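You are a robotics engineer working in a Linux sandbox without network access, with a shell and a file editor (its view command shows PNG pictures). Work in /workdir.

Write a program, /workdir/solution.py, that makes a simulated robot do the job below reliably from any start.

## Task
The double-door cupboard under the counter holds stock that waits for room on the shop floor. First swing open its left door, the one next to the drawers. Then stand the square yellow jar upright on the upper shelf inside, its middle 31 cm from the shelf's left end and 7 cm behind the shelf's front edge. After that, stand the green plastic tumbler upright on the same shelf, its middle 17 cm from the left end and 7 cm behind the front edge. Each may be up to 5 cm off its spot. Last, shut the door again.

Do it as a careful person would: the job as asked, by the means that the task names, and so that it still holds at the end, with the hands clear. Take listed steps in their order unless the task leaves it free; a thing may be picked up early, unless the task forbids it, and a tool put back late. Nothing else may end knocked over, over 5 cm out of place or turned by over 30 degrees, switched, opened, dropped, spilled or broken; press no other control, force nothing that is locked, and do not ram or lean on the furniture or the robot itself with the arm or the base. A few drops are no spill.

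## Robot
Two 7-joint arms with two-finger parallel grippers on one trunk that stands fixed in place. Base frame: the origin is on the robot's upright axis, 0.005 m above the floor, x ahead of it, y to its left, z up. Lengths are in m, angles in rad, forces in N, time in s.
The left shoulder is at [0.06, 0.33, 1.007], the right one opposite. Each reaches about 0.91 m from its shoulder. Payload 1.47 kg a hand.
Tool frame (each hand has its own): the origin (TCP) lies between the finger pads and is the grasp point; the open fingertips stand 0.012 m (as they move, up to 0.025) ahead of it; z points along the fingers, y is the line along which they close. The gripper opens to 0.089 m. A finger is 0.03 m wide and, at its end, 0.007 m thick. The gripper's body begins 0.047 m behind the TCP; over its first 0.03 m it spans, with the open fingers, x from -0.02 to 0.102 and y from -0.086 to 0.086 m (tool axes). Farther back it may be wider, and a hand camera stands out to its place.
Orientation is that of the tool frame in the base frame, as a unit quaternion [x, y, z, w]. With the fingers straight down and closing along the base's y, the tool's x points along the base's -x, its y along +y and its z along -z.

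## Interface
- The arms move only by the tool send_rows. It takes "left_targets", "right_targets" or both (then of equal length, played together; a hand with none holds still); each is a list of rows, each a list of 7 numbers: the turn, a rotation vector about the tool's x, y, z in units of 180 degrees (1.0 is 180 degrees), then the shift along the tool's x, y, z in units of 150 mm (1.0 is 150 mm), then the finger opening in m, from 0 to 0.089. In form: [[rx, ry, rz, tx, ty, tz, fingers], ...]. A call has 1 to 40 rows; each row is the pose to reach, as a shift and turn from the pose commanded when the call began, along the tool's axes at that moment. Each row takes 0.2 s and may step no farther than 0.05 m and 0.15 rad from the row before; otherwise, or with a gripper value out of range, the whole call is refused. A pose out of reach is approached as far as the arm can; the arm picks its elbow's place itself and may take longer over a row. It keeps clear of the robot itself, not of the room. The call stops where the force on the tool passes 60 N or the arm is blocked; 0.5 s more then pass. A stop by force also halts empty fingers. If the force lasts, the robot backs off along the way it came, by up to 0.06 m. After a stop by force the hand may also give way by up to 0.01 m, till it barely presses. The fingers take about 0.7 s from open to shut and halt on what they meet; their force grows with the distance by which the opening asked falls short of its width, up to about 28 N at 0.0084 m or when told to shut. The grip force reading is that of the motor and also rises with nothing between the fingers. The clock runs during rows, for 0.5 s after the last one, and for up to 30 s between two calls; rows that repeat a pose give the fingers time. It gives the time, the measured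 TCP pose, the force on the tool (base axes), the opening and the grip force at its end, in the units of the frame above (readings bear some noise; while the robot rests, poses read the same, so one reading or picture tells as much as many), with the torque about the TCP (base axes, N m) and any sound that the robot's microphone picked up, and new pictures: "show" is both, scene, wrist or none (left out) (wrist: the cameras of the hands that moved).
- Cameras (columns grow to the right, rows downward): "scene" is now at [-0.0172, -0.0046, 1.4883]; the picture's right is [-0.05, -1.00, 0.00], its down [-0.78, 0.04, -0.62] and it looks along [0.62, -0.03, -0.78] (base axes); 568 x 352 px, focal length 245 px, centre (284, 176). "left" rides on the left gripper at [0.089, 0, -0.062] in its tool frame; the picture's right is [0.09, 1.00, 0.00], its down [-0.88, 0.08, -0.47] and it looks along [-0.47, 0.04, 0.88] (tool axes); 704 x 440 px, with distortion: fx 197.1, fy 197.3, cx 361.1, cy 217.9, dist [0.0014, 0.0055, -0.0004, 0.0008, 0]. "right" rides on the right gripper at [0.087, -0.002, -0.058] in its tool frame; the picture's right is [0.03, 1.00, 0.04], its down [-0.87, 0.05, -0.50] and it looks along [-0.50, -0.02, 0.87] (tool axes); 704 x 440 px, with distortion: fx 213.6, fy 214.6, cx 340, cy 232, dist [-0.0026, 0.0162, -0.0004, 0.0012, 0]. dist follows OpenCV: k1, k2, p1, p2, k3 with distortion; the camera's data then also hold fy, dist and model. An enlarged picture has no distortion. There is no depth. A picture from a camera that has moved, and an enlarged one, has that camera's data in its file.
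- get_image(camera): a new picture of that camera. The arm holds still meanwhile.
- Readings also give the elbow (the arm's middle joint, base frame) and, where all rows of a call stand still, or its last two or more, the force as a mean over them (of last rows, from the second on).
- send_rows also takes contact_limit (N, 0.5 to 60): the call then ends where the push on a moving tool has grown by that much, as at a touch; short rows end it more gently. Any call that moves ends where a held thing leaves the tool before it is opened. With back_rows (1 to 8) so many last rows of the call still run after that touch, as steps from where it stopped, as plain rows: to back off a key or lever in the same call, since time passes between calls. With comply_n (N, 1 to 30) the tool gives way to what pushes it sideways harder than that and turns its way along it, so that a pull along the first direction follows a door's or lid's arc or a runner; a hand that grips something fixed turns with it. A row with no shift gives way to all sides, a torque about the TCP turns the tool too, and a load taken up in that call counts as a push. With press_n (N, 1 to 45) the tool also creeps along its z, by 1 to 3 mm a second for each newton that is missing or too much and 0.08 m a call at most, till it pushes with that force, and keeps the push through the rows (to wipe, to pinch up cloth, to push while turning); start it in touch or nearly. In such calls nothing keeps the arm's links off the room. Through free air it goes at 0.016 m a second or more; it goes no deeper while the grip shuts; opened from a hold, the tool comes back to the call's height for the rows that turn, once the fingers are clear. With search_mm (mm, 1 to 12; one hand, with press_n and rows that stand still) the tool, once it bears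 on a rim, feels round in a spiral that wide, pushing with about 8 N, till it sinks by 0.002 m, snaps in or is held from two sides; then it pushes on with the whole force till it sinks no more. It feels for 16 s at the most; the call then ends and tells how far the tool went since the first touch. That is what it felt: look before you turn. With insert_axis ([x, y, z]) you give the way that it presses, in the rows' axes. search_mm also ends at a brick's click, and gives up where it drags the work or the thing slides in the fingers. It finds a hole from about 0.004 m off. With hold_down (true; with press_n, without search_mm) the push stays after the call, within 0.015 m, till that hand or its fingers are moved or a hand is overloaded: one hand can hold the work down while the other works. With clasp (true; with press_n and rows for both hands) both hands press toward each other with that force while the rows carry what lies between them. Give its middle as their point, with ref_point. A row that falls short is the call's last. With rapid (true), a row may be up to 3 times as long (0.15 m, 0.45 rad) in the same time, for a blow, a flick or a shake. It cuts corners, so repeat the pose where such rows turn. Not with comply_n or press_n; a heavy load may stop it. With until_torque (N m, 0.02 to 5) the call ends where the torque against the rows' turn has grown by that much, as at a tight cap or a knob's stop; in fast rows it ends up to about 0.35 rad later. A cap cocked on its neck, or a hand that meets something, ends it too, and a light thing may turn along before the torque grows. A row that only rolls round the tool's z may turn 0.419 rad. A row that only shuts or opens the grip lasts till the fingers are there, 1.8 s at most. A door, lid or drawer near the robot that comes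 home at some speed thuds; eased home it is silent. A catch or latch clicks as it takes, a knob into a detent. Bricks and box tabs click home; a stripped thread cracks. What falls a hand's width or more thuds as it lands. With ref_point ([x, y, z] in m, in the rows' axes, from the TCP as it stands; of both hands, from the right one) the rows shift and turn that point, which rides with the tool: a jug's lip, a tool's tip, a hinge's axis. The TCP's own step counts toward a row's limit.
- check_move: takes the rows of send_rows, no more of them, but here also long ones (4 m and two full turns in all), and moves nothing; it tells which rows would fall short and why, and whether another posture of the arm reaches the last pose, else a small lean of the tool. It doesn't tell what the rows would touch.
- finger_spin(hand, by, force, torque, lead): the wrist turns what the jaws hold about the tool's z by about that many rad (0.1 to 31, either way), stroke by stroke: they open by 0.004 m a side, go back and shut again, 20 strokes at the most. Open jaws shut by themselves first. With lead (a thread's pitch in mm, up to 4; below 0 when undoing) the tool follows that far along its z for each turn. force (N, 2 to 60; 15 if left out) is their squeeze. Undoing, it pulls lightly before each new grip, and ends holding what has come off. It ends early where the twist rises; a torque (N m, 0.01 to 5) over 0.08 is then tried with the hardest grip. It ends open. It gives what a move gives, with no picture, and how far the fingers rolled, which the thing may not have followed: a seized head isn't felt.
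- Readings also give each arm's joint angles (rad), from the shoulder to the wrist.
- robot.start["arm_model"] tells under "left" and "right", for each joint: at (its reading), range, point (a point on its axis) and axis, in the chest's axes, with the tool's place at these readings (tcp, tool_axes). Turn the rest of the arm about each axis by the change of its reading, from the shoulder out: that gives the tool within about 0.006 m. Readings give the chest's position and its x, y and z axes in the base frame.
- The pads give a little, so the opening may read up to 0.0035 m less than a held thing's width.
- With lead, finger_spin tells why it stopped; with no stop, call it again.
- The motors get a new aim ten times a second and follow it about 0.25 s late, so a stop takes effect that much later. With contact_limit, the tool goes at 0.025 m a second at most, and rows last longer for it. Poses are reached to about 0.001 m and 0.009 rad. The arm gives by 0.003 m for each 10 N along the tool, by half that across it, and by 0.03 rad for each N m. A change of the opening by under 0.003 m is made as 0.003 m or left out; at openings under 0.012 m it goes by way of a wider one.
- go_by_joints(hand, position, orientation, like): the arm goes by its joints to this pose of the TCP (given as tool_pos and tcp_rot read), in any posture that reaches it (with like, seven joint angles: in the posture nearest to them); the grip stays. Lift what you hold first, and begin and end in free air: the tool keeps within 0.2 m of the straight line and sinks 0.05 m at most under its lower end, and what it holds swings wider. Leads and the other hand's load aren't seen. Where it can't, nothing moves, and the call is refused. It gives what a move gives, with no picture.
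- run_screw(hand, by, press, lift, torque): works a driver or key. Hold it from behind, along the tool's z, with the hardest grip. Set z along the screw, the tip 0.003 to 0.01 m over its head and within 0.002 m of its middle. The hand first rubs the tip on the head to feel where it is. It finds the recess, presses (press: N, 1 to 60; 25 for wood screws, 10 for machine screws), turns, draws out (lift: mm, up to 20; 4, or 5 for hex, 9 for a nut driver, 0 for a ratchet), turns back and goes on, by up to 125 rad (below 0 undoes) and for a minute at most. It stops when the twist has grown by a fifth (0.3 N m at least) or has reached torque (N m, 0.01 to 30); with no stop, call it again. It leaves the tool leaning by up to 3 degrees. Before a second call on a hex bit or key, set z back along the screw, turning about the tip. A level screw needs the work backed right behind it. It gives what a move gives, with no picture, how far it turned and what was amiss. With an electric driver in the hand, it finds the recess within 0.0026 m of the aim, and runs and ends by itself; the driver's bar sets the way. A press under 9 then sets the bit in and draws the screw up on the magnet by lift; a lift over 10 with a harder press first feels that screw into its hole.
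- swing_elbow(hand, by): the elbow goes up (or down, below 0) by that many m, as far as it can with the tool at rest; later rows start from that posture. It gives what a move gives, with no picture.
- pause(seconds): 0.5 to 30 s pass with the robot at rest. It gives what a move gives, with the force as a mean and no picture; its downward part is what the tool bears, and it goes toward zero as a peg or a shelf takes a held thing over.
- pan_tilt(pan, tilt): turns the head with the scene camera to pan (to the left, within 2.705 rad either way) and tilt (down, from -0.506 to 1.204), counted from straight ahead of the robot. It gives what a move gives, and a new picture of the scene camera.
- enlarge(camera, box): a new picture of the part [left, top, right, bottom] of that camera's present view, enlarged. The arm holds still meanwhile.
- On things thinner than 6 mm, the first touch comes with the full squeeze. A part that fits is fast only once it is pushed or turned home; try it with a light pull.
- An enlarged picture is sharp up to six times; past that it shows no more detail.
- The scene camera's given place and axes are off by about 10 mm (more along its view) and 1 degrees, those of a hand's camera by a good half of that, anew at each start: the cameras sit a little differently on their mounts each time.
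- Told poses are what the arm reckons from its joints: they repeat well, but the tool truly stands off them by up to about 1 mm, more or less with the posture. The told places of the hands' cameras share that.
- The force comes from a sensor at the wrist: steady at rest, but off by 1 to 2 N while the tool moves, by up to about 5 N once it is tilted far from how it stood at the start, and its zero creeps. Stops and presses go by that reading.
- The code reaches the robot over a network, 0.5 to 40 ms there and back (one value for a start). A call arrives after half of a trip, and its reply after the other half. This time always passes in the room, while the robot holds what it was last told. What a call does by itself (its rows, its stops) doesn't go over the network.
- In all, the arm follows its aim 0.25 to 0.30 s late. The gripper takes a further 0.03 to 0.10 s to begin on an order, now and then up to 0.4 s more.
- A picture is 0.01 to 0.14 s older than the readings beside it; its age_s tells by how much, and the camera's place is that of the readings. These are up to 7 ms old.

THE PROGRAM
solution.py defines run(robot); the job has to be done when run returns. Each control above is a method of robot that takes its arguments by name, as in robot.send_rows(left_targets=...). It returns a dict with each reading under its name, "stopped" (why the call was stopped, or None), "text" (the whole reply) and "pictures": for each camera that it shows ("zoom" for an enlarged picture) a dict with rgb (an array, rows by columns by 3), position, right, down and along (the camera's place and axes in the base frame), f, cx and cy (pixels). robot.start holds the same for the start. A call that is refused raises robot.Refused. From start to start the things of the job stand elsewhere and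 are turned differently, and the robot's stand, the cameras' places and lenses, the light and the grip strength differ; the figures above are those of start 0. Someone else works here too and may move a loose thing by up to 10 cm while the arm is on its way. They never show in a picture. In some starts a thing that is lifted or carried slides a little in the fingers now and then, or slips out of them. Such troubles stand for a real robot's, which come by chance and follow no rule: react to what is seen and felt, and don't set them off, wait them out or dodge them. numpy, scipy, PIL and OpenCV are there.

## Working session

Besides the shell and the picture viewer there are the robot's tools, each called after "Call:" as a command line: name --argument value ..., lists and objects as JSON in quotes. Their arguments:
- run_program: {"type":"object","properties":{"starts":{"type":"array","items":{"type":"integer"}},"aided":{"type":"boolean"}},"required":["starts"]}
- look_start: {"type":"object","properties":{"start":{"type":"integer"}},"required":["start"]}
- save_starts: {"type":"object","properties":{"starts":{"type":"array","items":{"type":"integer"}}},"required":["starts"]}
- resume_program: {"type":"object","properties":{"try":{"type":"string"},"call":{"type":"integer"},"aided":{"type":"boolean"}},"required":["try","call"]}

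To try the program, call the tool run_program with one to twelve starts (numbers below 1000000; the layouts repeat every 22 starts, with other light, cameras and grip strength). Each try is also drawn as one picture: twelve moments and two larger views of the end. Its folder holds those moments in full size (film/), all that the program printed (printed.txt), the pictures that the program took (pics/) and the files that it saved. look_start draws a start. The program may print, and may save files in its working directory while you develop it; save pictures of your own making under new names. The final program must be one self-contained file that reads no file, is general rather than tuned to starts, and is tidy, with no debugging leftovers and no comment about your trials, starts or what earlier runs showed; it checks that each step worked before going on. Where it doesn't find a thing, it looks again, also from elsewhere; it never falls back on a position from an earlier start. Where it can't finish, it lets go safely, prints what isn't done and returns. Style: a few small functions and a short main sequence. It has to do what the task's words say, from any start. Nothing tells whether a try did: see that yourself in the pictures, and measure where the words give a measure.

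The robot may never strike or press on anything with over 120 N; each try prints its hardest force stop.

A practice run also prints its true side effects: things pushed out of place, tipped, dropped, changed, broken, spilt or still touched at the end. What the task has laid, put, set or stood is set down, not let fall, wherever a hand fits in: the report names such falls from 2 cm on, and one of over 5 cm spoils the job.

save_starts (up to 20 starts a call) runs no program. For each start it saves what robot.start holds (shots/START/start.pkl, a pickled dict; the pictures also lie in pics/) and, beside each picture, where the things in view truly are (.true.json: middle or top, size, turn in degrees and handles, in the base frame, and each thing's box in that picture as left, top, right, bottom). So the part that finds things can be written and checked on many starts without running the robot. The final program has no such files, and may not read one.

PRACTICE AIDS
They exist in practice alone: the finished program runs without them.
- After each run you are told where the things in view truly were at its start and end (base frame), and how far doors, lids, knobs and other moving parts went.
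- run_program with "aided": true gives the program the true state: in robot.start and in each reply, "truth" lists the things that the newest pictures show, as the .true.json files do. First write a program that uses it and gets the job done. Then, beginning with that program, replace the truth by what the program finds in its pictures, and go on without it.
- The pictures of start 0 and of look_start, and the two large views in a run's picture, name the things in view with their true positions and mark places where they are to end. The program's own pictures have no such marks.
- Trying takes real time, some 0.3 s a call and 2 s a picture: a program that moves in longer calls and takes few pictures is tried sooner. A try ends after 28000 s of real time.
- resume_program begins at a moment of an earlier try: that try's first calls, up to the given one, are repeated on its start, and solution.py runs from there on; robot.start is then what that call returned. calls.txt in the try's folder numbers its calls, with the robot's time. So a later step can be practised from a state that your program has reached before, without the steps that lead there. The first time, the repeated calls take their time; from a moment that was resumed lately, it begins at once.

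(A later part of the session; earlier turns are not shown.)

```bash
cd /workdir/dev; cat p2_plan.py
```

```text
# ---------------------------------------------------------------- the room

DOOR_WIDTH, DOOR_THICKNESS = .447, .018
HANDLE = np.array([.402, -.040, -.153])
SHELF_CORNER = np.array([.021, .034, -.380])
SPOTS = {"jar": SHELF_CORNER + [.31, .07, 0], "tumbler": SHELF_CORNER + [.17, .07, 0]}

# Boxes (low corner, high corner) in the base frame, the cupboard frame and the door's frame.
TRUNK = {"plate": ((-.25, -.48, .68), (.18, .48, .74)), "mast": ((-.16, -.07, 0), (-.02, .07, 1.6)),
         "head": ((-.16, -.1, 1.4), (.04, .1, 1.6)), "pedestal": ((-.1, -.1, 0), (.1, .1, .7))}
FURNITURE = {
    "counter": ((-2, -.025, -.055), (.92, .7, 0)),
    "drawers": ((-2, 0, -1), (.021, .7, 0)),
    "drawer pulls": ((-.38, -.035, -.6), (-.24, 0, 0)),
    "right door": ((.449, 0, -1), (.9, .7, 0)),
    "right handle": ((.485, -.047, -.23), (.505, 0, -.075)),
    "shelf": ((0, .018, -1), (.9, .7, -.38)),
    "stock": ((0, .19, -1), (.9, .7, 0)),
    "wall": ((1.12, -3, -1), (2, 1, 2)),
    "scale": ((.578, .31, 0), (1.2, .7, .125)),
    "scale front": ((.578, .245, 0), (1.2, .7, .05)),
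    "plates": ((-.45, .23, 0), (.1, .7, .04)),
    "jug": ((.07, .29, 0), (.26, .7, .2)),
    "basket": ((-2, .25, 0), (-.33, .7, .35)),
    "back row": ((-2, .47, 0), (2, .8, 2)),
}
DOOR = {"door": ((0, 0, -.76), (DOOR_WIDTH, DOOR_THICKNESS, -.03)),
        "handle": ((.393, -.047, -.23), (.411, 0, -.075))}


@dataclass
class Frame:
    origin: np.ndarray
    turn: float

    def to_base(self, point, door=0.0):
        """A point of the cupboard, or of its door when that is open by the given angle."""
        return self.origin + (turn_z(self.turn - door) @ np.asarray(point)[..., None])[..., 0]

    def from_base(self, points, door=0.0):
        return (points - self.origin) @ turn_z(self.turn - door)


@dataclass
class Thing:
    """The jar or the tumbler; if it has a tilt, it lies with its top toward its turn."""
    foot: np.ndarray
    width: float
    height: float
    turn: float = 0.0
    tilt: float = 0.0

    @property
    def axes(self):
        return Rotation.from_euler("yz", [self.tilt, self.turn]).as_matrix()

    def on_axis(self, height):
        return self.foot + np.multiply.outer(height, self.axes[:, 2])


def box_gap(points, low, high):
    x, y, z = (np.maximum(a - points[..., k], points[..., k] - b) for k, (a, b) in enumerate(zip(low, high)))
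    outside = np.sqrt(np.maximum(x, 0) ** 2 + np.maximum(y, 0) ** 2 + np.maximum(z, 0) ** 2)
    return outside + np.minimum(np.maximum(np.maximum(x, y), z), 0)


def ball_gaps(a, a_radii, b, b_radii):
    """The gap from each ball of a to the nearest ball of b."""
    squares = (a * a).sum(-1)[..., None] + (b * b).sum(-1)[..., None, :] - 2 * a @ np.swapaxes(b, -1, -2)
    return (np.sqrt(np.maximum(squares, 0)) - b_radii).min(-1) - a_radii


class Room:
    """What is known of the surroundings."""

    def __init__(self):
        self.cupboard, self.door, self.things = None, 0.0, {}

    def gaps(self, points, door):
        """The distance from the points to each obstacle, by its name."""
        groups = [(points, TRUNK)]
        if self.cupboard is None:
            groups.append((points, {"unknown": ((.25, -2, 0), (2, 2, 1.03))}))
        else:
            groups += [(self.cupboard.from_base(points), FURNITURE), (self.cupboard.from_base(points, door), DOOR)]
        for name, thing in self.things.items():
            half = thing.width / 2
            groups.append(((points - thing.foot) @ thing.axes, {name: ((-half, -half, 0), (half, half, thing.height))}))
        return {name: box_gap(local, *box) for local, boxes in groups for name, box in boxes.items()}

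    def hides(self, eye, point):
        gaps = self.gaps(np.linspace(eye, point, 100), self.door)
        return any(gaps[name].min() < 0 for name in ("counter", "drawers", "right door", "door"))


# ---------------------------------------------------------------- planning

def tool_axes(heading, pitch):
    """Level jaws, the camera on top, the fingers pitched down from the heading."""
    c, s = np.cos(pitch), np.sin(pitch)
    return turn_z(heading) @ np.array([[s, 0, c], [0, -1, 0], [c, 0, -s]])


@dataclass
class Goal:
    """Points for the tool to pass, and how it should be turned on the way."""
    points: np.ndarray
    heading: float
    pitch: float
    back: tuple = (0.0,)           # how far the TCP stays behind each point, along the fingers
    firm: tuple = (30, 30, .5)     # how much the pitch, level jaws and the heading matter
    steady: float = 20.0           # how much it matters that the tool doesn't turn
    opening: float = OPEN
    door: np.ndarray = None        # the door's angle at each point, if it moves
    touch: tuple = ()              # the obstacles that the fingers may touch
    frame: np.ndarray = None       # the axes in which heading and pitch count, if not the base's

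    def misses(self, tcp, axes):
        return tcp + np.reshape(self.back, (-1, 1)) * axes[..., 2] - self.points

    def errors(self, tcp, axes):
        off = (axes if self.frame is None else self.frame.T @ axes) - tool_axes(self.heading, self.pitch)
        pitch, level, heading = self.firm
        return np.concatenate([300 * self.misses(tcp, axes), off[..., 2, :] * [pitch, level, pitch],
                               off[..., :2, 1] * heading], -1)


@dataclass
class Plan:
    hand: str
    goal: Goal
    path: np.ndarray
    cost: float


def optimise(paths, terms, low, high, pinned=()):
    """Gauss-Newton on several joint paths at once; returns them with their costs.

    terms(q) gives the errors of each posture, and features that should change little along a path.
    """
    count, steps, _ = paths.shape
    change = np.diff(np.eye(steps), axis=0)
    couplings = np.eye(steps), change.T @ change
    inertia = np.diag(np.repeat([1e12 if k in pinned else 1 for k in range(steps)], 7))
    nudges = 1e-5 * np.eye(8, 7, -1)[:, None, None]
    for damping in np.r_[np.ones(15), np.geomspace(1, 300, 25)]:
        hessian, slope = damping * inertia, 0
        for values, coupling in zip(terms(paths + nudges), couplings):
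            jacobian = np.moveaxis(values[1:] - values[0], 0, 2) / 1e-5
            flat = jacobian.reshape(count, 7 * steps, -1)
            hessian = hessian + flat @ flat.transpose(0, 2, 1) * np.kron(coupling, np.ones((7, 7)))
            slope = slope + jacobian @ (coupling @ values[0])[..., None]
        step = np.linalg.solve(hessian, -slope.reshape(count, -1, 1)).reshape(paths.shape)
        longest = np.abs(step).max((1, 2), keepdims=True)
        paths = np.clip(paths + step * .5 / np.maximum(longest, .5), low, high)
    errors, features = terms(paths)
    return paths, (errors ** 2).sum(2).mean(1) + (np.diff(features, axis=1) ** 2).sum((1, 2)) / steps


class Planner:
    """Finds joint paths for one arm that keep clear of the room, of itself and of the other arm."""

    random = np.random.default_rng(0)

    def __init__(self, hand, arm, room, other, load):
        self.hand, self.arm, self.room, self.other, self.load = hand, arm, room, other, load
        self.low, self.high = arm.low + .06, arm.high - .06
        self.low[3], self.high[5] = .55, 2.2

    def survey(self, q, opening, door=None, touch=()):
        """The tool's pose in each posture, and the free space round each ball of the arm."""
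        tcp, axes, links = (a.reshape(q.shape[:-1] + a.shape[1:]) for a in self.arm.forward(q.reshape(-1, 7)))
        hand = np.array(self.load + PALM + finger_balls(opening))
        centres = np.concatenate([links, tcp[..., None, :] + hand[:, :3] @ np.swapaxes(axes, -1, -2)], -2)
        radii = np.r_[self.arm.radii + .01, hand[:, 3]]
        fixed, upper, lower = np.searchsorted(self.arm.link, [2, 4, 5])
        gaps = ball_gaps(centres[..., fixed:, :], radii[fixed:] + .02, *self.other)
        own = ball_gaps(centres[..., lower:, :], radii[lower:], centres[..., :upper, :], radii[:upper])
        gaps[..., lower - fixed:] = np.minimum(gaps[..., lower - fixed:], own)
        for name, gap in self.room.gaps(centres[..., fixed:, :], self.room.door if door is None else door).items():
            if name in touch:
                gap[..., -(4 if name in DOOR else len(hand)):] = 1.0
            gaps = np.minimum(gaps, gap - radii[fixed:])
        return tcp, axes, gaps

    def discomfort(self, q, gaps):
        near_end = np.maximum(.25 - np.minimum(q - self.low, self.high - q), 0)
        return np.concatenate([20 * np.maximum(.03 - gaps, 0), 100 * np.maximum(.01 - gaps, 0),
                               3 * near_end, .2 * q[..., 2::2]], -1)

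    def seeds(self, point, count):
        q = self.random.uniform([-.6, -.3, -.8, 1.2, -1.2, -1.2, -.8], [.6, 1.2, .8, 2.7, 1.2, .8, .8], (count, 7))
        q[:, 0] += bearing(point - self.arm.points[0])
        return q * self.arm.signs

    def follow(self, goal, like=None):
        """The best path through the goal's points, in postures like the given ones or in any; else None."""
        def terms(q):
            tcp, axes, gaps = self.survey(q, goal.opening, goal.door, goal.touch)
            return (np.concatenate([goal.errors(tcp, axes), self.discomfort(q, gaps)], -1),
                    np.concatenate([1.5 * q, goal.steady * axes.reshape(q.shape[:-1] + (9,))], -1))

        if (np.linalg.norm(goal.points - self.arm.points[0], axis=1) - goal.back).max() > .91:
            return None
        seeds = self.seeds(goal.points.mean(0), 8)[:, None] if like is None else like
        paths, costs = optimise(seeds + np.zeros((1, len(goal.points), 7)), terms, self.low, self.high)
        tcp, axes, gaps = self.survey(paths, goal.opening, goal.door, goal.touch)
        good = gaps.min((1, 2)) > (.005 if like is None else .001)
        good &= np.abs(goal.misses(tcp, axes)).max((1, 2)) < (.002 if like is None else .003)
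        good &= np.abs(np.diff(paths, axis=1)).max((1, 2), initial=0) < .7
        best = np.argmin(np.where(good, costs, np.inf))
        return Plan(self.hand, goal, paths[best], costs[best]) if good[best] else None

    def route(self, start, end, opening, choosy=True):
        """Postures that lead from start to end by straight joint moves, if possible with a load kept upright."""
        _, ends, gaps = self.survey(np.array([start, end]), opening)
        least = np.minimum(gaps.min(0) - .003, .01 if choosy else .004)
        upright = choosy and bool(self.load) and np.abs(ends[0, 2] - ends[1, 2]).max() < .06

        def terms(q):
            tcp, axes, gaps = self.survey(q, opening)
            tilt = 15 * upright * (axes[..., 2, :] - ends[1, 2])
            return np.concatenate([tilt, self.discomfort(q, gaps - .015)], -1), np.concatenate([10 * q, 40 * tcp], -1)

        def straight(a, b, margin):
            tcp, axes, gaps = self.survey(np.linspace(a, b, 3 + int(np.abs(a - b).max() / .02)), opening)
            bulge = np.abs(tcp - np.linspace(tcp[0], tcp[-1], len(tcp))).max()
            tilt = upright * np.abs(axes[:, 2] - ends[1, 2]).max()
            needed = np.maximum(np.minimum(gaps[[0, -1]].min(0) - .004, margin), least)
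            return (gaps > needed).all() and bulge < .04 and tilt < .08

        def corners(path):
            for k in range(len(path) - 1, 0, -1):
                if straight(path[0], path[k], .015 if k > 1 else 0):
                    rest = corners(path[k:]) if k < len(path) - 1 else []
                    return None if rest is None else [path[k]] + rest
            return None

        if straight(start, end, .015):
            return [end]
        for via in self.detours(start, end):
            path = np.vstack([np.linspace(start, via, 20, endpoint=False), np.linspace(via, end, 21)])
            found = corners(optimise(path[None], terms, self.low, self.high, pinned=(0, 40))[0][0])
            if found:
                return found
        return self.route(start, end, opening, False) if choosy else None

    def detours(self, start, end):
        """Postures to try half way: the middle, then ones with the hand raised over the furniture."""
        middle = (start + end) / 2
        yield middle
        tcp, axes, _ = self.arm.forward(np.array([start, end]))
        for _ in range(5):
            offset = tcp[0] + self.random.uniform(0, 1) * (tcp[1] - tcp[0]) - self.arm.points[0]
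            heading = bearing(offset) + self.random.uniform(-.3, .3)
            point = self.arm.points[0] + turn_z(heading) @ self.random.uniform([.35, 0, -.05], [.55, 0, .2])
            plan = self.follow(Goal(point[None], heading, -np.arcsin(axes[1, 2, 2])), middle)
            if plan:
                yield plan.path[0]
```

```bash
cd /workdir/dev; cat p3_body.py
```

```text
# ---------------------------------------------------------------- moving

REST = np.array([0, -1.1, 0, 2.75, 0, .4, 0])
GIVE = .00025  # m that the arm yields for each newton


class Trouble(Exception):
    """A step did not work."""


@dataclass
class Load:
    """A thing in a hand: the fingers' pitch and opening on it, and its shape as balls in the tool frame."""
    name: str
    thing: Thing
    pitch: float
    opening: float
    balls: list


class Body:
    """The robot: its latest readings, what its hands hold, and its moves."""

    def __init__(self, robot, room):
        self.robot, self.room, self.reading = robot, room, dict(robot.start)
        self.arms = {hand: Arm(robot.start, hand) for hand in HANDS}
        self.grip, self.loads, self.fallen = dict.fromkeys(HANDS, OPEN), {}, set()

    def call(self, control, **arguments):
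        try:
            reply = getattr(self.robot, control)(**arguments)
        except self.robot.Refused as refusal:
            raise Trouble(f"{control} was refused: {refusal}") from refusal
        self.reading.update(reply)
        return reply

    def pose(self, hand):
        axes = Rotation.from_quat(self.reading[hand + "_tcp_rot"]).as_matrix()
        return np.array(self.reading[hand + "_tool_pos"]), axes

    def joints(self, hand):
        return np.array(self.reading[hand + "_joint angles"])

    def opening(self, hand):
        return self.reading[hand + "_opening"]

    def strays(self, hand, q):
        return np.abs(self.joints(hand) - q).max()

    def holds(self, hand):
        return hand in self.loads and self.grip[hand] == 0 and self.opening(hand) > .6 * self.loads[hand].opening

    def balls(self, hand):
        tcp, axes, links = (a[0] for a in self.arms[hand].forward(self.joints(hand)))
        gripper = np.array(PALM + finger_balls(self.opening(hand)))
        return np.vstack([links, tcp + gripper[:, :3] @ axes.T]), np.r_[self.arms[hand].radii, gripper[:, 3]]

    def planner(self, hand, laden=True):
        load = self.loads[hand].balls if laden and self.holds(hand) else []
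        return Planner(hand, self.arms[hand], self.room, self.balls(HANDS[1 - HANDS.index(hand)]), load)

    def go(self, hand, q):
        tcp, axes, _ = self.arms[hand].forward(q)
        stopped = self.call("go_by_joints", hand=hand, position=tcp[0].tolist(), like=q.tolist(),
                            orientation=Rotation.from_matrix(axes[0]).as_quat().tolist())["stopped"]
        if stopped:
            raise Trouble(stopped)

    def travel(self, hand, q, replans=2):
        """Go through free air to a posture; a load is carried slowly."""
        if self.strays(hand, q) < .03:
            return
        route = self.planner(hand).route(self.joints(hand), q, self.opening(hand))
        if route is None:
            raise Trouble(f"there is no clear way for the {hand} arm")
        for corner in route:
            if self.holds(hand):
                self.trace(hand, np.linspace(self.joints(hand), corner, 2 + int(self.strays(hand, corner) / .25))[1:])
            else:
                self.go(hand, corner)
            if replans and self.strays(hand, corner) > .3 and corner is not route[-1]:
                return self.travel(hand, q, replans - 1)

    def turn_aside(self, swing, pan, tilt):
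        """Swing the resting arms to the left as far as there is room, and turn the head."""
        for hand in HANDS:
            sweep = np.linspace(self.joints(hand), REST + swing * self.arms[hand].signs * np.eye(7)[0], 12)
            clear = np.minimum.accumulate(self.planner(hand).survey(sweep, OPEN)[2].min(1)) > .01
            if clear.any():
                self.travel(hand, sweep[clear][-1])
        self.call("pan_tilt", pan=pan, tilt=min(tilt, 1.2))

    def glide(self, hand, position, axes, step=.02, **options):
        """Move in a straight line to a pose; returns why it stopped early, or None."""
        (tcp, tool), force = self.pose(hand), np.array(self.reading[hand + "_contact_force"])
        if np.linalg.norm(force[:2]) > 6:
            tcp = tcp - GIVE * force
        turn, shift = Rotation.from_matrix(tool.T @ axes).as_rotvec(), (position - tcp) @ tool
        count = min(1 + int(max(np.linalg.norm(shift) / step, np.linalg.norm(turn) / .1)), 40)
        rows = [np.r_[share * turn / np.pi, share * shift / .15, self.grip[hand]].tolist()
                for share in np.arange(1, count + 1) / count]
        return self.call("send_rows", **{hand + "_targets": rows}, **options)["stopped"]

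    def shift(self, hand, offset, step=.02, **options):
        tcp, axes = self.pose(hand)
        return self.glide(hand, tcp + offset, axes, step, **options)

    def trace(self, hand, path, step=.02, slack=.15, **options):
        """Glide along planned postures, and bring the elbow back to the plan where it strays."""
        for q, tcp, axes in zip(path, *self.arms[hand].forward(path)[:2]):
            stopped = self.glide(hand, tcp, axes, step, **options)
            if stopped:
                raise Trouble(stopped)
            if self.strays(hand, q) > slack:
                self.go(hand, q)

    def set_fingers(self, hand, opening):
        self.grip[hand] = opening
        self.call("send_rows", **{hand + "_targets": [[0, 0, 0, 0, 0, 0, opening]] * 2})


def cheapest(plans):
    return min(filter(None, plans), key=lambda plan: plan.cost, default=None)
```

```bash
cd /workdir/dev; cat p4_eyes.py
```

```text
# ---------------------------------------------------------------- seeing

CAMERAS = ("scene", "right", "left")
MOUNT_SPREAD = np.repeat([[.012, .02], [.007, .01], [.007, .01]], 3, axis=1)
COUNTER_HEIGHT, COUNTER_EDGE, DOOR_TOP, DOOR_BOTTOM = .9, -.0205, -.03, -.751
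# Straight edges of the shut cupboard: (kind, one end, other end).
CUPBOARD_EDGES = {
    "counter front": ("step", (-.55, COUNTER_EDGE, -.002), (.88, COUNTER_EDGE, -.002)),
    "counter end": ("step", (.91, 0, 0), (.91, .2, 0)),
    "lower edge": ("step", (.02, 0, DOOR_BOTTOM), (.88, 0, DOOR_BOTTOM)),
    "left edge": ("step", (-.61, 0, -.08), (-.61, 0, -.72)),
    "right edge": ("step", (.8975, 0, -.08), (.8975, 0, -.72)),
    "hinge crack": ("crack", (-.004, 0, -.08), (-.004, 0, -.72)),
    "middle crack": ("crack", (.448, 0, -.08), (.448, 0, -.72)),
}
# Where things may stand: the counter top and the front of the shelf.
SURFACES = [((-.3, 0, 0), (.9, .5, 0)), ((.05, .04, -.38), (.45, .25, -.38))]
PAD_HALF_WIDTH, PAD_TIP = .015, .011
# The strength of each kind of edge, from the log colours before, on and after it.
EDGE_KINDS = {
    "step": lambda before, on, after: np.linalg.norm(after - before, axis=-1),
    "crack": lambda before, on, after: (np.minimum(before, after) - on).sum(-1),
    "finger": lambda before, on, after: (np.exp(after) - np.exp(before)).mean(-1) / 100,
    "jar": lambda before, on, after: 2 * (np.exp(after @ [-.5, -.5, 1]) - np.exp(before @ [-.5, -.5, 1])),
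    "tumbler": lambda before, on, after: (np.exp(after) - np.exp(before)) @ [.6, -.2, .6] / 60,
}


def grid(*ranges):
    return np.stack(np.meshgrid(*ranges, indexing="ij"), -1)


def pieces(a, b, count):
    """A line cut into short pieces: their beginnings and their ends."""
    points = np.linspace(a, b, count + 1)
    return np.array([points[:-1], points[1:]])


class View:
    """One picture, its camera, and the part of it that the robot's own arms cover."""

    def __init__(self, camera, picture, body, mounts):
        self.camera, self.mounts, self.index = camera, mounts, CAMERAS.index(camera)
        self.position = np.array(picture["position"])
        self.axes = np.array([picture[key] for key in ("right", "down", "along")])
        self.focus = np.array([picture["f"], picture.get("fy", picture["f"])])
        self.centre = np.array([picture["cx"], picture["cy"]]) - .5
        self.lens = np.array(picture.get("dist", np.zeros(5)), float)
        self.rgb = cv2.GaussianBlur(np.float32(picture["rgb"]), (0, 0), .7)
        self.shade = np.log(self.rgb + 12)
        if camera in HANDS:
            self.tool, self.opening = body.pose(camera), body.opening(camera)
        self.free = self.uncovered(body)

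    def project(self, points, mounts=None):
        mount = (self.mounts if mounts is None else mounts)[self.index]
        local = ((points - self.position) @ self.axes.T - mount[:3]) @ cv2.Rodrigues(mount[3:])[0]
        x, y = (np.clip(local[..., k] / np.maximum(local[..., 2], 1e-4), -9, 9) for k in (0, 1))
        k1, k2, p1, p2, k3 = self.lens
        r2 = np.minimum(x * x + y * y, 1.2 * ((self.centre / self.focus) ** 2).sum())
        gain = 1 + r2 * (k1 + r2 * (k2 + r2 * k3)) + 2 * (p1 * y + p2 * x)
        return np.stack([x * gain + p2 * r2, y * gain + p1 * r2], -1) * self.focus + self.centre

    def shows(self, points):
        return sample(self.free, self.project(points)) > .99

    def uncovered(self, body):
        shapes = [grid(*np.linspace(*TRUNK["plate"], 8).T)] if self.camera == "scene" else []
        ball = unit(grid(*[[-1, -.4, .4, 1]] * 3))
        for hand in HANDS:
            if hand != self.camera:
                shapes += [centre + (radius + .012) * ball for centre, radius in zip(*body.balls(hand))]
                continue
            (tcp, axes), half = self.tool, self.opening / 2
            finger = grid([-.016, .016], [half - .001, half + .012], [-.035, .026 - .013 * (self.opening / OPEN) ** 2])
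            linkage = grid([-.02, .02], [half - .005, .09], [-.07, -.032])
            palm = grid([-.021, .021], [0, .04], [-.1, -.046])
            shapes += [tcp + part * [1, side, 1] @ axes.T for part in (finger, linkage, palm) for side in (1, -1)]
        free = np.ones(self.rgb.shape[:2], np.float32)
        for shape in shapes:
            ahead = shape[(shape - self.position) @ self.axes[2] > .01]
            if len(ahead) > 2:
                cv2.fillConvexPoly(free, cv2.convexHull(np.int32(self.project(ahead).round())), 0)
        return free


def sample(image, pixels):
    """An image's values at any array of pixels; zero outside it."""
    if image.ndim == 3:
        return np.stack([sample(image[..., k], pixels) for k in range(image.shape[2])], -1)
    return map_coordinates(image, [pixels[..., 1], pixels[..., 0]], order=1)


def match_edge(view, kind, ends, reach):
    """Search across short pieces of an expected edge; returns where it is, its normals, and how sure that is."""
    middle, along = ends.mean(0), unit(ends[1] - ends[0] + 1e-9)
    normal = along[:, ::-1] * [1, -1]
    offsets = np.arange(-reach - 2, reach + 2.01, .25)
    pixels = middle[:, None] + offsets[:, None] * normal[:, None]
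    profile = np.mean([sample(view.shade, pixels + k * along[:, None]) for k in (-3, -1.5, 0, 1.5, 3)], 0)
    span = 8 if kind == "crack" else 4
    response = EDGE_KINDS[kind](*(np.roll(profile, k, axis=1)[:, 8:-8] for k in (span, 0, -span)))
    peaks = response * (response >= maximum_filter1d(response, 5))
    best = (peaks * np.exp(-.5 * (offsets[8:-8] / reach) ** 2)).argmax(1)
    sure = np.clip(response[np.arange(len(best)), best] / .1 - .3, 0, 1)
    free = np.ones_like(view.free) if kind == "finger" else view.free
    return middle + offsets[8 + best, None] * normal, normal, sure * (sample(free, pixels).min(1) > .5)


def fit_edges(edges, guess, expected, spread, reaches):
    """Adjust parameters until the edges that they draw lie on edges in the pictures.

    edges(parameters) lists (view, kind, draw), where draw(parameters) gives the pixels of an edge's pieces.
    Returns the parameters and, for each edge, how many of its pieces were matched.
    """
    def misses(values):
        return [((draw(values).mean(0) - found) * normal).sum(1) for draw, found, normal, _ in matches]

    def errors(values):
        tamed = [match[3] * miss / (1 + (miss / (.2 * reach)) ** 2) ** .35 for match, miss in zip(matches, misses(values))]
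        return np.concatenate(tamed + [2 * (values - expected) / spread])

    for reach in reaches:
        matches = [(draw, *match_edge(view, kind, draw(guess), reach)) for view, kind, draw in edges(guess)]
        guess = least_squares(errors, guess, x_scale=spread, max_nfev=12).x
    return guess, [match[3] @ (np.abs(miss) < 1.5) for match, miss in zip(matches, misses(guess))]


def finger_edges(view):
    """The lower edges and the tips of a hand's own pads, drawn for any mount of its camera."""
    (tcp, axes), edges = view.tool, []
    for side in (1, -1):
        y = side * view.opening / 2
        ends = np.hstack([pieces((-PAD_HALF_WIDTH, y, -.025), (-PAD_HALF_WIDTH, y, PAD_TIP - .003), 12),
                          pieces((.003 - PAD_HALF_WIDTH, y, PAD_TIP), (PAD_HALF_WIDTH - .003, y, PAD_TIP), 12)])
        edges.append(tcp + ends[::side] @ axes.T)
    return view, "finger", lambda values: view.project(np.hstack(edges), values[-18:].reshape(3, 6))


def cupboard_edge(view, name):
    """One edge of the cupboard, drawn for any place and turn of it and any mounts of the cameras."""
    kind, a, b = CUPBOARD_EDGES[name]
    ends = pieces(a, b, int(np.linalg.norm(np.subtract(a, b)) / .03))
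    return view, kind, lambda values: view.project(Frame(values[:3], values[3]).to_base(ends), values[4:].reshape(3, 6))


def line_strengths(views, kind, lines):
    """How much of an edge the pictures show along each of many parallel lines, 4 mm apart."""
    total = 0
    for view in views:
        pixels = view.project(lines)
        shade, seen = sample(view.shade, pixels), sample(view.free, pixels) > .99
        response = EDGE_KINDS[kind](shade[:-4], shade[2:-2], shade[4:]) * seen[:-4] * seen[4:]
        total = total + maximum_filter1d(maximum_filter1d(np.clip(response - .04, 0, .15), 3, axis=0).sum(1), 11)
    return np.pad(gaussian_filter(total, 2), 2, mode="edge")


def search_cupboard(views):
    """A first guess at the cupboard: its front from the level edges, then its hinge from the upright ones."""
    turns, depths, along = np.radians(np.arange(-170, -10)), np.arange(.3, 1.2, .004), np.arange(-1.2, 1.6, .004)

    def level(turn, y, z):
        lines = grid(along[::15], depths + y, [COUNTER_HEIGHT + z])[:, :, 0].swapaxes(0, 1)
        return line_strengths(views, "step", lines @ turn_z(turn).T)

    def upright(kind, x):
        return line_strengths(views, kind, front.to_base(grid(along + x, [0], np.linspace(-.08, -.72, 25))[:, 0]))

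    fronts = np.array([level(turn, COUNTER_EDGE, 0) + level(turn, 0, DOOR_BOTTOM) for turn in turns])
    i, j = np.unravel_index(np.argmax(fronts - median_filter(fronts, (1, 61))), fronts.shape)
    front = Frame(turn_z(turns[i]) @ [0, depths[j], COUNTER_HEIGHT], turns[i])
    hinges = sum(upright(kind, a[0]) for kind, a, b in CUPBOARD_EDGES.values() if a[2] != b[2])
    drawer_pulls, plain_door = upright("step", -.31), maximum_filter1d(upright("step", .17), 45)
    return Frame(front.to_base([along[np.argmax(hinges + drawer_pulls - 2 * plain_door)], 0, 0]), front.turn)


# Each thing as convex parts made of rings: (share of its height, share of its width, roundness).
SHAPES = {"jar": [[(0, .9, .25), (.04, 1, .25), (.78, 1, .25), (.83, .94, .35)],
                  [(.85, .79, 1), (.95, .835, 1), (.985, .835, 1), (1, .79, 1)]],
          "tumbler": [[(0, .68, 1), (.3, .88, 1), (.6, .96, 1), (1, 1, 1)]]}
USUAL_SIZE = {"jar": (.08, .118), "tumbler": (.078, .11)}
# A thing on its side: its tilt, and the height of its foot's middle as a share of its width.
LYING = {"jar": (np.pi / 2, .5), "tumbler": (1.52, .4)}
TINTS = {"jar": lambda r, g, b: np.minimum(r, g) - b, "tumbler": lambda r, g, b: 2 * (g - np.maximum(r, b))}


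def surface(part, thing, count=48):
    """Points on the rings of one part of a thing."""
    around = turn_z((np.arange(count) + .5) * 2 * np.pi / count)[:, :, 0]
    rings = [thing.width / 2 * width * (roundness * around + (1 - roundness) * np.sign(around))
             + thing.height * height * UP for height, width, roundness in part]
    return np.vstack(rings) @ thing.axes.T + thing.foot


def likeness(views, name, model, places):
    """How well the pictures show the thing's colour and a rough outline of it at each of the places, from 0 to 1."""
    shape = np.vstack([surface(part, model, 12) for part in SHAPES[name]])
    around = turn_z(np.arange(20) * np.pi / 10)[:, :2, 0]
    coloured, outlined, shown = 0, 0, 4
    for view in views:
        pixels = view.project(places[..., None, :] + shape)
        outline = np.take_along_axis(pixels, (pixels @ around.T).argmax(-2)[..., None], -2)
        middle = pixels.mean(-2, keepdims=True)
        rings = middle + np.multiply.outer([.2, .5, .8, 1.25], outline - middle)
        shade, seen = sample(view.shade, rings), (sample(view.free, rings) > .99).all(0)
        if seen.any():
            shade -= np.median(shade[3, seen] - shade[3, seen].mean(-1, keepdims=True), axis=0)
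        coloured += (np.clip(TINTS[name](*np.moveaxis(shade[:3], -1, 0)) * 2 - .2, 0, 1).mean(0) * seen).sum(-1)
        outlined += (np.clip(EDGE_KINDS[name](shade[2], None, shade[3]) * 2, 0, 1) * seen).sum(-1)
        shown += seen.sum(-1)
    return gaussian_filter(np.sqrt(coloured / shown) * outlined / shown, .7)


def likely_places(views, room, name, models):
    """The models moved to those few places on the counter and the shelf where they best suit the pictures."""
    found = []
    for low, high in SURFACES:
        places = room.cupboard.to_base(grid(*map(np.arange, low, np.add(high, .001), [.008] * 3))[:, :, 0])
        for model in models:
            scores = likeness(views, name, model, places)
            peaks = (scores == maximum_filter(scores, 9)) & (scores > .3)
            found += zip(scores[peaks], [replace(model, foot=model.foot + place) for place in places[peaks]])
    return [thing for _, thing in sorted(found, key=lambda pair: -pair[0])[:5]]


def outline_edges(view, name, guess, tilt):
    """The pieces of a thing's outline in one picture, drawn for any place, size and turn."""
    def corners(values):
        return view.project(np.vstack([surface(part, Thing(values[:3], *values[3:], tilt)) for part in SHAPES[name]]))

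    pixels, blends = np.float32(corners(guess)), []
    parts = np.split(np.arange(len(pixels)), len(SHAPES[name]))
    hulls = [part[cv2.convexHull(pixels[part], returnPoints=False)[:, 0]] for part in parts]
    for hull in hulls:
        loop = np.r_[hull, hull[0]]
        lengths = np.r_[0, np.cumsum(np.linalg.norm(np.diff(pixels[loop], axis=0), axis=1) + .001)]
        stops = interp1d(lengths / lengths[-1], np.eye(len(pixels))[loop], axis=0)(np.linspace(0, 1, 61))
        blends += [(a, b) for a, b in zip(stops, stops[1:]) if all(
            other is hull or cv2.pointPolygonTest(pixels[other], tuple((a + b) / 2 @ pixels), False) < 0
            for other in hulls)]
    blends = np.swapaxes(blends, 0, 1)
    return view, name, lambda values: blends @ corners(values)


def fit_thing(views, name, thing, size_spread):
    """Fit a thing's outline to the pictures; returns it with the share of its outline that was matched."""
    def edges(values):
        return [outline_edges(view, name, values, thing.tilt) for view in views]

    reach = max(view.focus[0] * .015 / np.linalg.norm(thing.on_axis(thing.height) - view.position) for view in views)
    reaches, spread = np.geomspace(max(reach, 6), 3, 4), np.array([.1, .1, .001, size_spread, 1.3 * size_spread, 3])
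    fits = []
    for turn in thing.turn + np.radians([0, 18, -18, 36, -36] if name == "jar" and not thing.tilt else [0]):
        guess = np.r_[thing.foot, thing.width, thing.height, turn]
        fits.append(fit_edges(edges, guess, guess, spread, reaches))
    values, matched = max(fits, key=lambda fit: sum(fit[1]))
    shown = sum(sample(view.free, draw(values).mean(0)).sum() for view, _, draw in edges(values))
    return Thing(values[:3], *values[3:], thing.tilt), sum(matched) / max(shown, 40)


def fit_cupboard(views, cupboard):
    """Fit the cupboard and the cameras' mounts together; returns both, or None if its main edges don't show."""
    fingers = [finger_edges(view) for view in views if view.camera in HANDS and view.opening > OPEN - .003]
    chosen = [(name, view) for name, (_, a, _) in CUPBOARD_EDGES.items() for view in views
              if a[2] > DOOR_TOP or cupboard.from_base(view.position)[1] < -.1]
    edges = [cupboard_edge(view, name) for name, view in chosen] + fingers
    guess = np.r_[cupboard.origin, cupboard.turn, views[0].mounts.ravel()]
    expected = np.r_[cupboard.origin[:2], COUNTER_HEIGHT, cupboard.turn, np.zeros(18)]
    spread = np.r_[.1, .1, .01, .1, MOUNT_SPREAD.ravel()]
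    values, matched = fit_edges(lambda _: edges, guess, expected, spread, (12, 8, 5, 3))
    for needed in ("counter front", "hinge crack", "middle crack"):
        if sum(count for (name, _), count in zip(chosen, matched) if name == needed) < 12:
            return None
    return Frame(values[:3], values[3]), values[4:].reshape(3, 6)


def edge_support(view, kind, ends):
    """How many of an edge's pieces lie on an edge in the picture, and how many are in view."""
    pixels = view.project(ends)
    found, _, sure = match_edge(view, kind, pixels, 2)
    return sure @ np.exp(-.4 * ((found - pixels.mean(0)) ** 2).sum(1)), view.shows(ends.mean(0)).sum()


def door_angle(view, cupboard, expected):
    """How far the door is open in a picture, or None if that doesn't show."""
    def support(angle):
        near = DOOR_THICKNESS * (cupboard.from_base(view.position, angle)[1] > 0)
        far = DOOR_THICKNESS - near
        ends = np.hstack([pieces((.06, near, DOOR_TOP), (DOOR_WIDTH, near, DOOR_TOP), 8),
                          pieces((.06, far, DOOR_TOP), (DOOR_WIDTH, far, DOOR_TOP), 8),
                          pieces((DOOR_WIDTH, far, DOOR_TOP), (DOOR_WIDTH, far, DOOR_BOTTOM), 20),
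                          pieces((DOOR_WIDTH, near, DOOR_BOTTOM), (.06, near, DOOR_BOTTOM), 16)])
        return edge_support(view, "step", cupboard.to_base(ends, angle))[0]

    matched, shown = edge_support(view, "crack", cupboard.to_base(pieces(*CUPBOARD_EDGES["middle crack"][1:], 20)))
    if matched > .5 * max(shown, 10):
        return 0.0
    angles = np.radians(np.arange(11, 115, .5))
    scores = np.array([support(angle) for angle in angles]) + 6 * (np.abs(angles - expected) < .06)
    return angles[scores.argmax()] if scores.max() > 22 else None


class Eyes:
    """Looks for things, and enters what it finds in the room."""

    def __init__(self, body):
        self.body, self.room = body, body.room
        self.mounts = np.zeros((3, 6))
        self.cupboard_views, self.sizes = [], {}

    def look(self, *cameras):
        return [View(camera, self.body.call("get_image", camera=camera)["pictures"][camera], self.body, self.mounts)
                for camera in cameras]

    def look_around(self, what, find, *cameras):
        """Call find on new pictures, with the arms and the head turned elsewhere each time, until it succeeds."""
        pan, tilt = self.body.reading["head pan, tilt"]
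        found = find(self.look(*cameras))
        for swing, nod in [(-.5, -.1), (.5, -.1), (-.9, .1), (.9, .1)]:
            if not found:
                self.body.turn_aside(swing, pan + swing / 3, tilt + nod)
                found = find(self.look(*cameras))
                self.body.turn_aside(0, pan, tilt)
        if not found:
            raise Trouble(f"the {what} is not to be seen")

    def find_cupboard(self):
        def find(views):
            fingers = [finger_edges(view) for view in views if view.camera in HANDS]
            self.mounts.flat = fit_edges(lambda _: fingers, np.zeros(18), 0, MOUNT_SPREAD.ravel(), (40, 20, 8, 3))[0]
            return self.refine_cupboard(views, search_cupboard(self.cupboard_views + views))
        self.look_around("cupboard", find, *CAMERAS)

    def refine_cupboard(self, views, guess):
        self.cupboard_views += views
        fit = fit_cupboard(self.cupboard_views, guess)
        if fit:
            self.room.cupboard, self.mounts[:] = fit
        return bool(fit)

    def find_door(self):
        def find(views):
            angle = door_angle(views[0], self.room.cupboard, self.room.door)
            if angle is not None and (angle == 0 or abs(angle - self.room.door) > .06):
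                self.room.door = angle
            return angle is not None
        self.look_around("door", find, "scene")
        return self.room.door

    def find_things(self, names):
        def find(views):
            missing[:] = [name for name in missing if not self.locate(views, name)]
            return not missing
        missing = list(names)
        self.look_around(" or the ".join(names), find, *CAMERAS)

    def locate(self, views, name):
        """The thing as it stands or lies on the counter or the shelf in these pictures, or None."""
        width, height = self.sizes.get(name, USUAL_SIZE[name])
        tilt, lift = LYING[name]
        standing = [Thing(0 * UP, width, height)]
        lying = [Thing(lift * width * UP, width, height, turn, tilt) for turn in np.radians(range(0, 360, 30))]
        best, needed = None, .55
        for models, handicap in ((standing, 0), (lying, .16)):
            for guess in likely_places(views, self.room, name, models) if needed < .75 else []:
                showing = [view for view in views if view.shows(surface(SHAPES[name][0], guess)).mean() > .2
                           and not self.room.hides(view.position, guess.on_axis(height / 2))]
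                if showing:
                    thing, matched = fit_thing(showing, name, guess, .002 if name in self.sizes else .006)
                    if matched - handicap > needed:
                        best, needed = thing, matched - handicap
        if best:
            self.room.things[name], self.sizes[name] = best, (best.width, best.height)
        return best
```

```bash
cd /workdir/dev; cat p5_job.py
```

```text
# ---------------------------------------------------------------- the door

def facing(room):
    return room.cupboard.turn + np.pi / 2


def widest_door(room):
    """A right angle, or as far as the door goes before it would meet the robot's plate."""
    angles = np.radians(np.arange(0, 90.1, .5))
    gaps = box_gap(room.cupboard.to_base([DOOR_WIDTH, 0, -.18], angles), *TRUNK["plate"])
    return angles[np.minimum.accumulate(gaps) > .007].max(initial=0)


def pull_goal(room, end):
    """Before the handle, along its arc, and back from it."""
    angles = np.r_[room.door, np.linspace(room.door, end, 2 + int((end - room.door) / .14)), end]
    back = np.r_[.08, np.full(len(angles) - 2, .004), .06]
    return Goal(room.cupboard.to_base(HANDLE, angles), facing(room) - angles, .5, back, firm=(1, 10, .7),
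                steady=2, opening=.045, door=angles, touch=("handle",))


def push_goal(room, end):
    """The shut fingertips off the door's inner or outer face, along its arc, and off it again."""
    angles = np.r_[room.door, np.linspace(room.door, end, 2 + int(abs(end - room.door) / .2)), end]
    point, side = ([.39, DOOR_THICKNESS, -.09], 1) if end > room.door else ([.31, 0, -.11], -1)
    away = np.outer(np.r_[.05, np.full(len(angles) - 2, .015), .05], [0, side, 0])
    heading = facing(room) - angles + (1.9 if end > room.door else 0)
    return Goal(room.cupboard.to_base(point + away, angles), heading, .7, [.012], firm=(.4, .4, .3),
                steady=1, opening=0.0, door=angles, touch=("door", "handle"))


def plan_swing(body, make_goal, end):
    """Plan to swing the door to an angle, or as much of the way as one hand does with ease."""
    plans = []
    for share in (1, .8, .6, .45, .3):
        goal = make_goal(body.room, body.room.door + share * (end - body.room.door))
        plans += filter(None, (body.planner(hand).follow(goal) for hand in HANDS))
        if plans and cheapest(plans).cost < 1:
            break
    if not plans:
        raise Trouble("neither hand reaches the door")
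    return cheapest(plans)


def pull_door(body, eyes, end):
    room, plan = body.room, plan_swing(body, pull_goal, end)
    hand = plan.hand
    body.set_fingers(hand, plan.goal.opening)
    body.travel(hand, plan.path[0])
    if room.door == 0:
        eyes.refine_cupboard(eyes.look(hand), room.cupboard)
    angles = np.minimum(plan.goal.door, widest_door(room))
    goal = replace(plan.goal, points=room.cupboard.to_base(HANDLE, angles), door=angles)
    plan = body.planner(hand).follow(goal, plan.path)
    if not plan:
        raise Trouble("the handle is not where it seemed to be")
    body.trace(hand, plan.path[:2], step=.01, contact_limit=10)
    body.set_fingers(hand, 0.0)
    for q, angle in zip(plan.path[2:-1], angles[2:]):
        if not .006 < body.opening(hand) < .02:
            raise Trouble("the handle is not between the fingers")
        body.trace(hand, [q], step=.012)
        room.door = angle
    body.set_fingers(hand, goal.opening)
    body.trace(hand, plan.path[-1:])
    body.travel(hand, REST)


def push_door(body, end):
    room, plan = body.room, plan_swing(body, push_goal, end)
    hand = plan.hand
    body.set_fingers(hand, 0.0)
    body.travel(hand, plan.path[0])
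    for q, angle in zip(plan.path[1:-1], plan.goal.door[1:]):
        body.trace(hand, [q], step=.005, contact_limit=20)
        room.door = angle
    if room.door < .1:
        body.shift(hand, turn_z(facing(room)) @ [.04, 0, 0], step=.002, contact_limit=10)
        room.door = 0.0
    body.trace(hand, plan.path[-1:])
    body.travel(hand, REST)


def open_door(body, eyes):
    for _ in range(5):
        angle, widest = eyes.find_door(), widest_door(body.room)
        if angle > widest - .1:
            return
        if angle < .35:
            pull_door(body, eyes, widest)
        else:
            push_door(body, widest)
    raise Trouble("the door does not stay open")


def shut_door(body, eyes):
    for _ in range(5):
        if eyes.find_door() == 0:
            return
        push_door(body, .05)
    raise Trouble("the door does not stay shut")


# ---------------------------------------------------------------- the jar and the tumbler

GRIP_DEPTH = {"jar": .04, "tumbler": .032}
PITCHES = (.45, .62, .3, .1, .85, -.15, -.4)


def grip_goal(name, thing, heading, pitch, offsets):
    """A way through points that lie by (back, up) off the place where the thing is held, all in its own axes."""
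    back, up = np.add(offsets, (thing.width / 2 - .03, thing.height - GRIP_DEPTH[name])).T
    return Goal(thing.on_axis(up - back * np.tan(pitch)), heading, pitch, back / np.cos(pitch),
                touch=(name,), frame=thing.axes)


def pick_goal(room, name, heading, pitch):
    """Before the thing, over it, down round it in two moves, and up; the jar is taken by two of its faces."""
    thing, over = room.things[name], GRIP_DEPTH[name] + .03
    heading -= thing.turn
    if thing.tilt:
        heading, offsets = 0, [(.13, .01), (.07, .01), (.035, 0), (0, 0), (.07, 0)]
    elif name == "jar":
        heading = np.round(heading / (np.pi / 2)) * np.pi / 2
        offsets = [(.11, over + .02), (.015, over), (0, over - .02), (0, 0), (0, over)]
    else:
        offsets = [(.11, over + .02), (.025, over), (.025, 0), (0, 0), (0, over)]
    goal = grip_goal(name, thing, heading, pitch, offsets)
    return replace(goal, firm=(30, 60, 60)) if name == "jar" else goal


def put_goal(room, name, thing, foot, pitch):
    """Before the place, over it, down on it, and back from it."""
    standing = Thing(foot, thing.width, thing.height, facing(room))
    return grip_goal(name, standing, 0, pitch, [(.1, .08), (0, .045), (0, 0), (.08, .04)])


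def plan_pick(body, hand, name, pitch):
    thing = body.room.things[name]
    sides = np.array([-1, 1] if name == "jar" and not thing.tilt else [0]) * np.pi / 4
    return cheapest(body.planner(hand).follow(pick_goal(body.room, name, heading, pitch))
                    for heading in bearing(thing.foot - body.arms[hand].points[0]) + sides)


def plan_put(body, hand, name, thing, places, pitch):
    """A plan for the first of the places that the hand reaches; the later ones count as worse."""
    for rank, place in enumerate(places):
        plan = body.planner(hand, laden=False).follow(
            put_goal(body.room, name, thing, body.room.cupboard.to_base(place), pitch))
        if plan:
            return replace(plan, cost=plan.cost + rank)
    return None


def free_places(room, name):
    """Places along the counter's front that are clear of the other things, the middle ones first."""
    places = [(x, .07, 0) for x in (.25, .35, .15, .45, .05, .55)]
    return [place for place in places if all(other == name or np.linalg.norm(room.cupboard.to_base(place) - thing.foot) > .16
                                             for other, thing in room.things.items())]


def plan_transfer(body, name):
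    """Plans to pick a thing up and to put it on its spot, or else on a handier place of the counter."""
    for places in (SPOTS[name] + [[0, 0, 0], [0, -.012, 0], [.015, -.02, 0]], free_places(body.room, name)):
        options = []
        for rank, pitch in enumerate(PITCHES):
            for hand in HANDS:
                pick = plan_pick(body, hand, name, pitch)
                put = pick and plan_put(body, hand, name, body.room.things[name], places, pitch)
                if put:
                    options.append((pick.cost + put.cost, pick, put))
            if any(cost < 1.5 or rank > 1 for cost, _, _ in options):
                break
        if options:
            return min(options, key=lambda option: option[0])[1:]
    raise Trouble(f"neither hand reaches the {name}")


def aim_again(body, eyes, name, plan):
    """Look at the things from where the hand is now, and fit the plan to what that shows."""
    room, views = body.room, eyes.look(plan.hand)
    before = room.things[name]
    seen = {other: eyes.locate(views, other) for other in SPOTS if other == name or not on_spot(room, other)}
    if not seen[name] or np.linalg.norm(seen[name].foot - before.foot) > .02:
        raise Trouble(f"the {name} is no longer where it was")
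    goal = pick_goal(room, name, before.turn + plan.goal.heading, plan.goal.pitch)
    plan = body.planner(plan.hand).follow(goal, plan.path)
    if not plan:
        raise Trouble(f"the way to the {name} is not clear")
    return plan


def grasp(body, eyes, name, plan):
    """Shut the fingers on the thing, unless a last look shows that it has been moved."""
    hand, thing = plan.hand, body.room.things[name]
    seen = eyes.locate(eyes.look(hand), name)
    if seen and np.linalg.norm(seen.foot - thing.foot) > .015:
        raise Trouble(f"the {name} is no longer where it was")
    body.set_fingers(hand, 0.0)
    if abs(body.opening(hand) - thing.width) > .012:
        raise Trouble(f"the fingers did not close on the {name}")
    tcp, axes = body.pose(hand)
    balls = [(*((thing.on_axis(height) - tcp) @ axes), .055) for height in (.03, thing.height - .04)]
    body.loads[hand] = Load(name, thing, plan.goal.pitch, body.opening(hand), balls)
    del body.room.things[name]


def pick_up(body, eyes, name, plan):
    hand = plan.hand
    body.set_fingers(hand, OPEN)
    body.travel(hand, plan.path[0])
    plan = aim_again(body, eyes, name, plan)
    body.trace(hand, plan.path[1:2])
    plan = aim_again(body, eyes, name, plan)
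    try:
        body.trace(hand, plan.path[2:4], step=.004, slack=1, contact_limit=5)
        grasp(body, eyes, name, plan)
    except Trouble:
        body.set_fingers(hand, OPEN)
        body.shift(hand, .06 * UP, step=.004, contact_limit=5)
        raise
    body.trace(hand, plan.path[4:], step=.01)


def lower(body, hand):
    """Lower the load until it meets something twice at the same height."""
    for depth in (.06, .03, .03):
        height = body.pose(hand)[0][2]
        if not body.shift(hand, -depth * UP, step=.002, contact_limit=3):
            break
        if height - body.pose(hand)[0][2] < .003:
            return
    raise Trouble("nothing takes the weight")


def put_down(body, plan):
    hand = plan.hand
    body.travel(hand, plan.path[0])
    body.trace(hand, plan.path[1:2], step=.005, contact_limit=8)
    if not body.holds(hand):
        raise Trouble(f"the {body.loads[hand].name} has left the fingers")
    lower(body, hand)
    body.set_fingers(hand, OPEN)
    del body.loads[hand]
    body.trace(hand, plan.path[3:], step=.008)


def on_spot(room, name):
    return name in room.things and np.linalg.norm(room.cupboard.from_base(room.things[name].foot) - SPOTS[name]) < .038


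def stow(body, eyes, name):
    """Stand the thing on its spot; one that has fallen there is taken up again and set down."""
    for _ in range(4):
        if not on_spot(body.room, name):
            eyes.find_things([other for other in SPOTS if not on_spot(body.room, other)])
        if on_spot(body.room, name) and name not in body.fallen:
            return
        body.fallen.discard(name)
        pick, put = plan_transfer(body, name)
        pick_up(body, eyes, name, pick)
        put_down(body, put)
        if not eyes.locate(eyes.look(put.hand), name):
            body.trace(put.hand, put.path[:1])
            eyes.locate(eyes.look(put.hand), name)
        body.travel(put.hand, REST)
    raise Trouble(f"the {name} does not stand on its spot")


# ---------------------------------------------------------------- the job

def clear_hands(body):
    """Stand what is held on the counter, let go, back off and bring both arms to rest."""
    for hand in HANDS:
        if body.holds(hand):
            load = body.loads[hand]
            plan = plan_put(body, hand, load.name, load.thing, free_places(body.room, load.name), load.pitch)
            if not plan:
                raise Trouble(f"there is no place to put the {load.name} down")
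            put_down(body, plan)
        if hand in body.loads:
            body.fallen.add(body.loads.pop(hand).name)
        if body.planner(hand).survey(body.joints(hand), body.opening(hand))[2].min() < .01:
            if .004 < body.opening(hand) < OPEN - .003:
                body.set_fingers(hand, min(body.opening(hand) + .035, OPEN))
            body.shift(hand, -.08 * body.pose(hand)[1][:, 2], step=.005, contact_limit=10)
        body.travel(hand, REST)
        if body.grip[hand] != OPEN:
            body.set_fingers(hand, OPEN)


def survey(eyes):
    if eyes.room.cupboard is None:
        eyes.find_cupboard()
    eyes.find_things(SPOTS)


def attempt(body, step, tries):
    """Try a step, from clear hands, until it works."""
    for _ in range(tries):
        try:
            clear_hands(body)
            step()
            return True
        except Trouble as trouble:
            print("Trouble:", trouble)
    return False


def run(robot):
    body = Body(robot, Room())
    eyes = Eyes(body)
    steps = [("find the cupboard, the jar and the tumbler", lambda: survey(eyes)),
             ("open the left door", lambda: open_door(body, eyes)),
             ("stand the jar on the shelf", lambda: stow(body, eyes, "jar")),
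             ("stand the tumbler on the shelf", lambda: stow(body, eyes, "tumbler")),
             ("shut the door", lambda: shut_door(body, eyes))]
    while steps and attempt(body, steps[0][1], tries=6):
        del steps[0]
    if steps:
        attempt(body, lambda: None, tries=2)
        print("Not done:", "; ".join(title for title, _ in steps))
```

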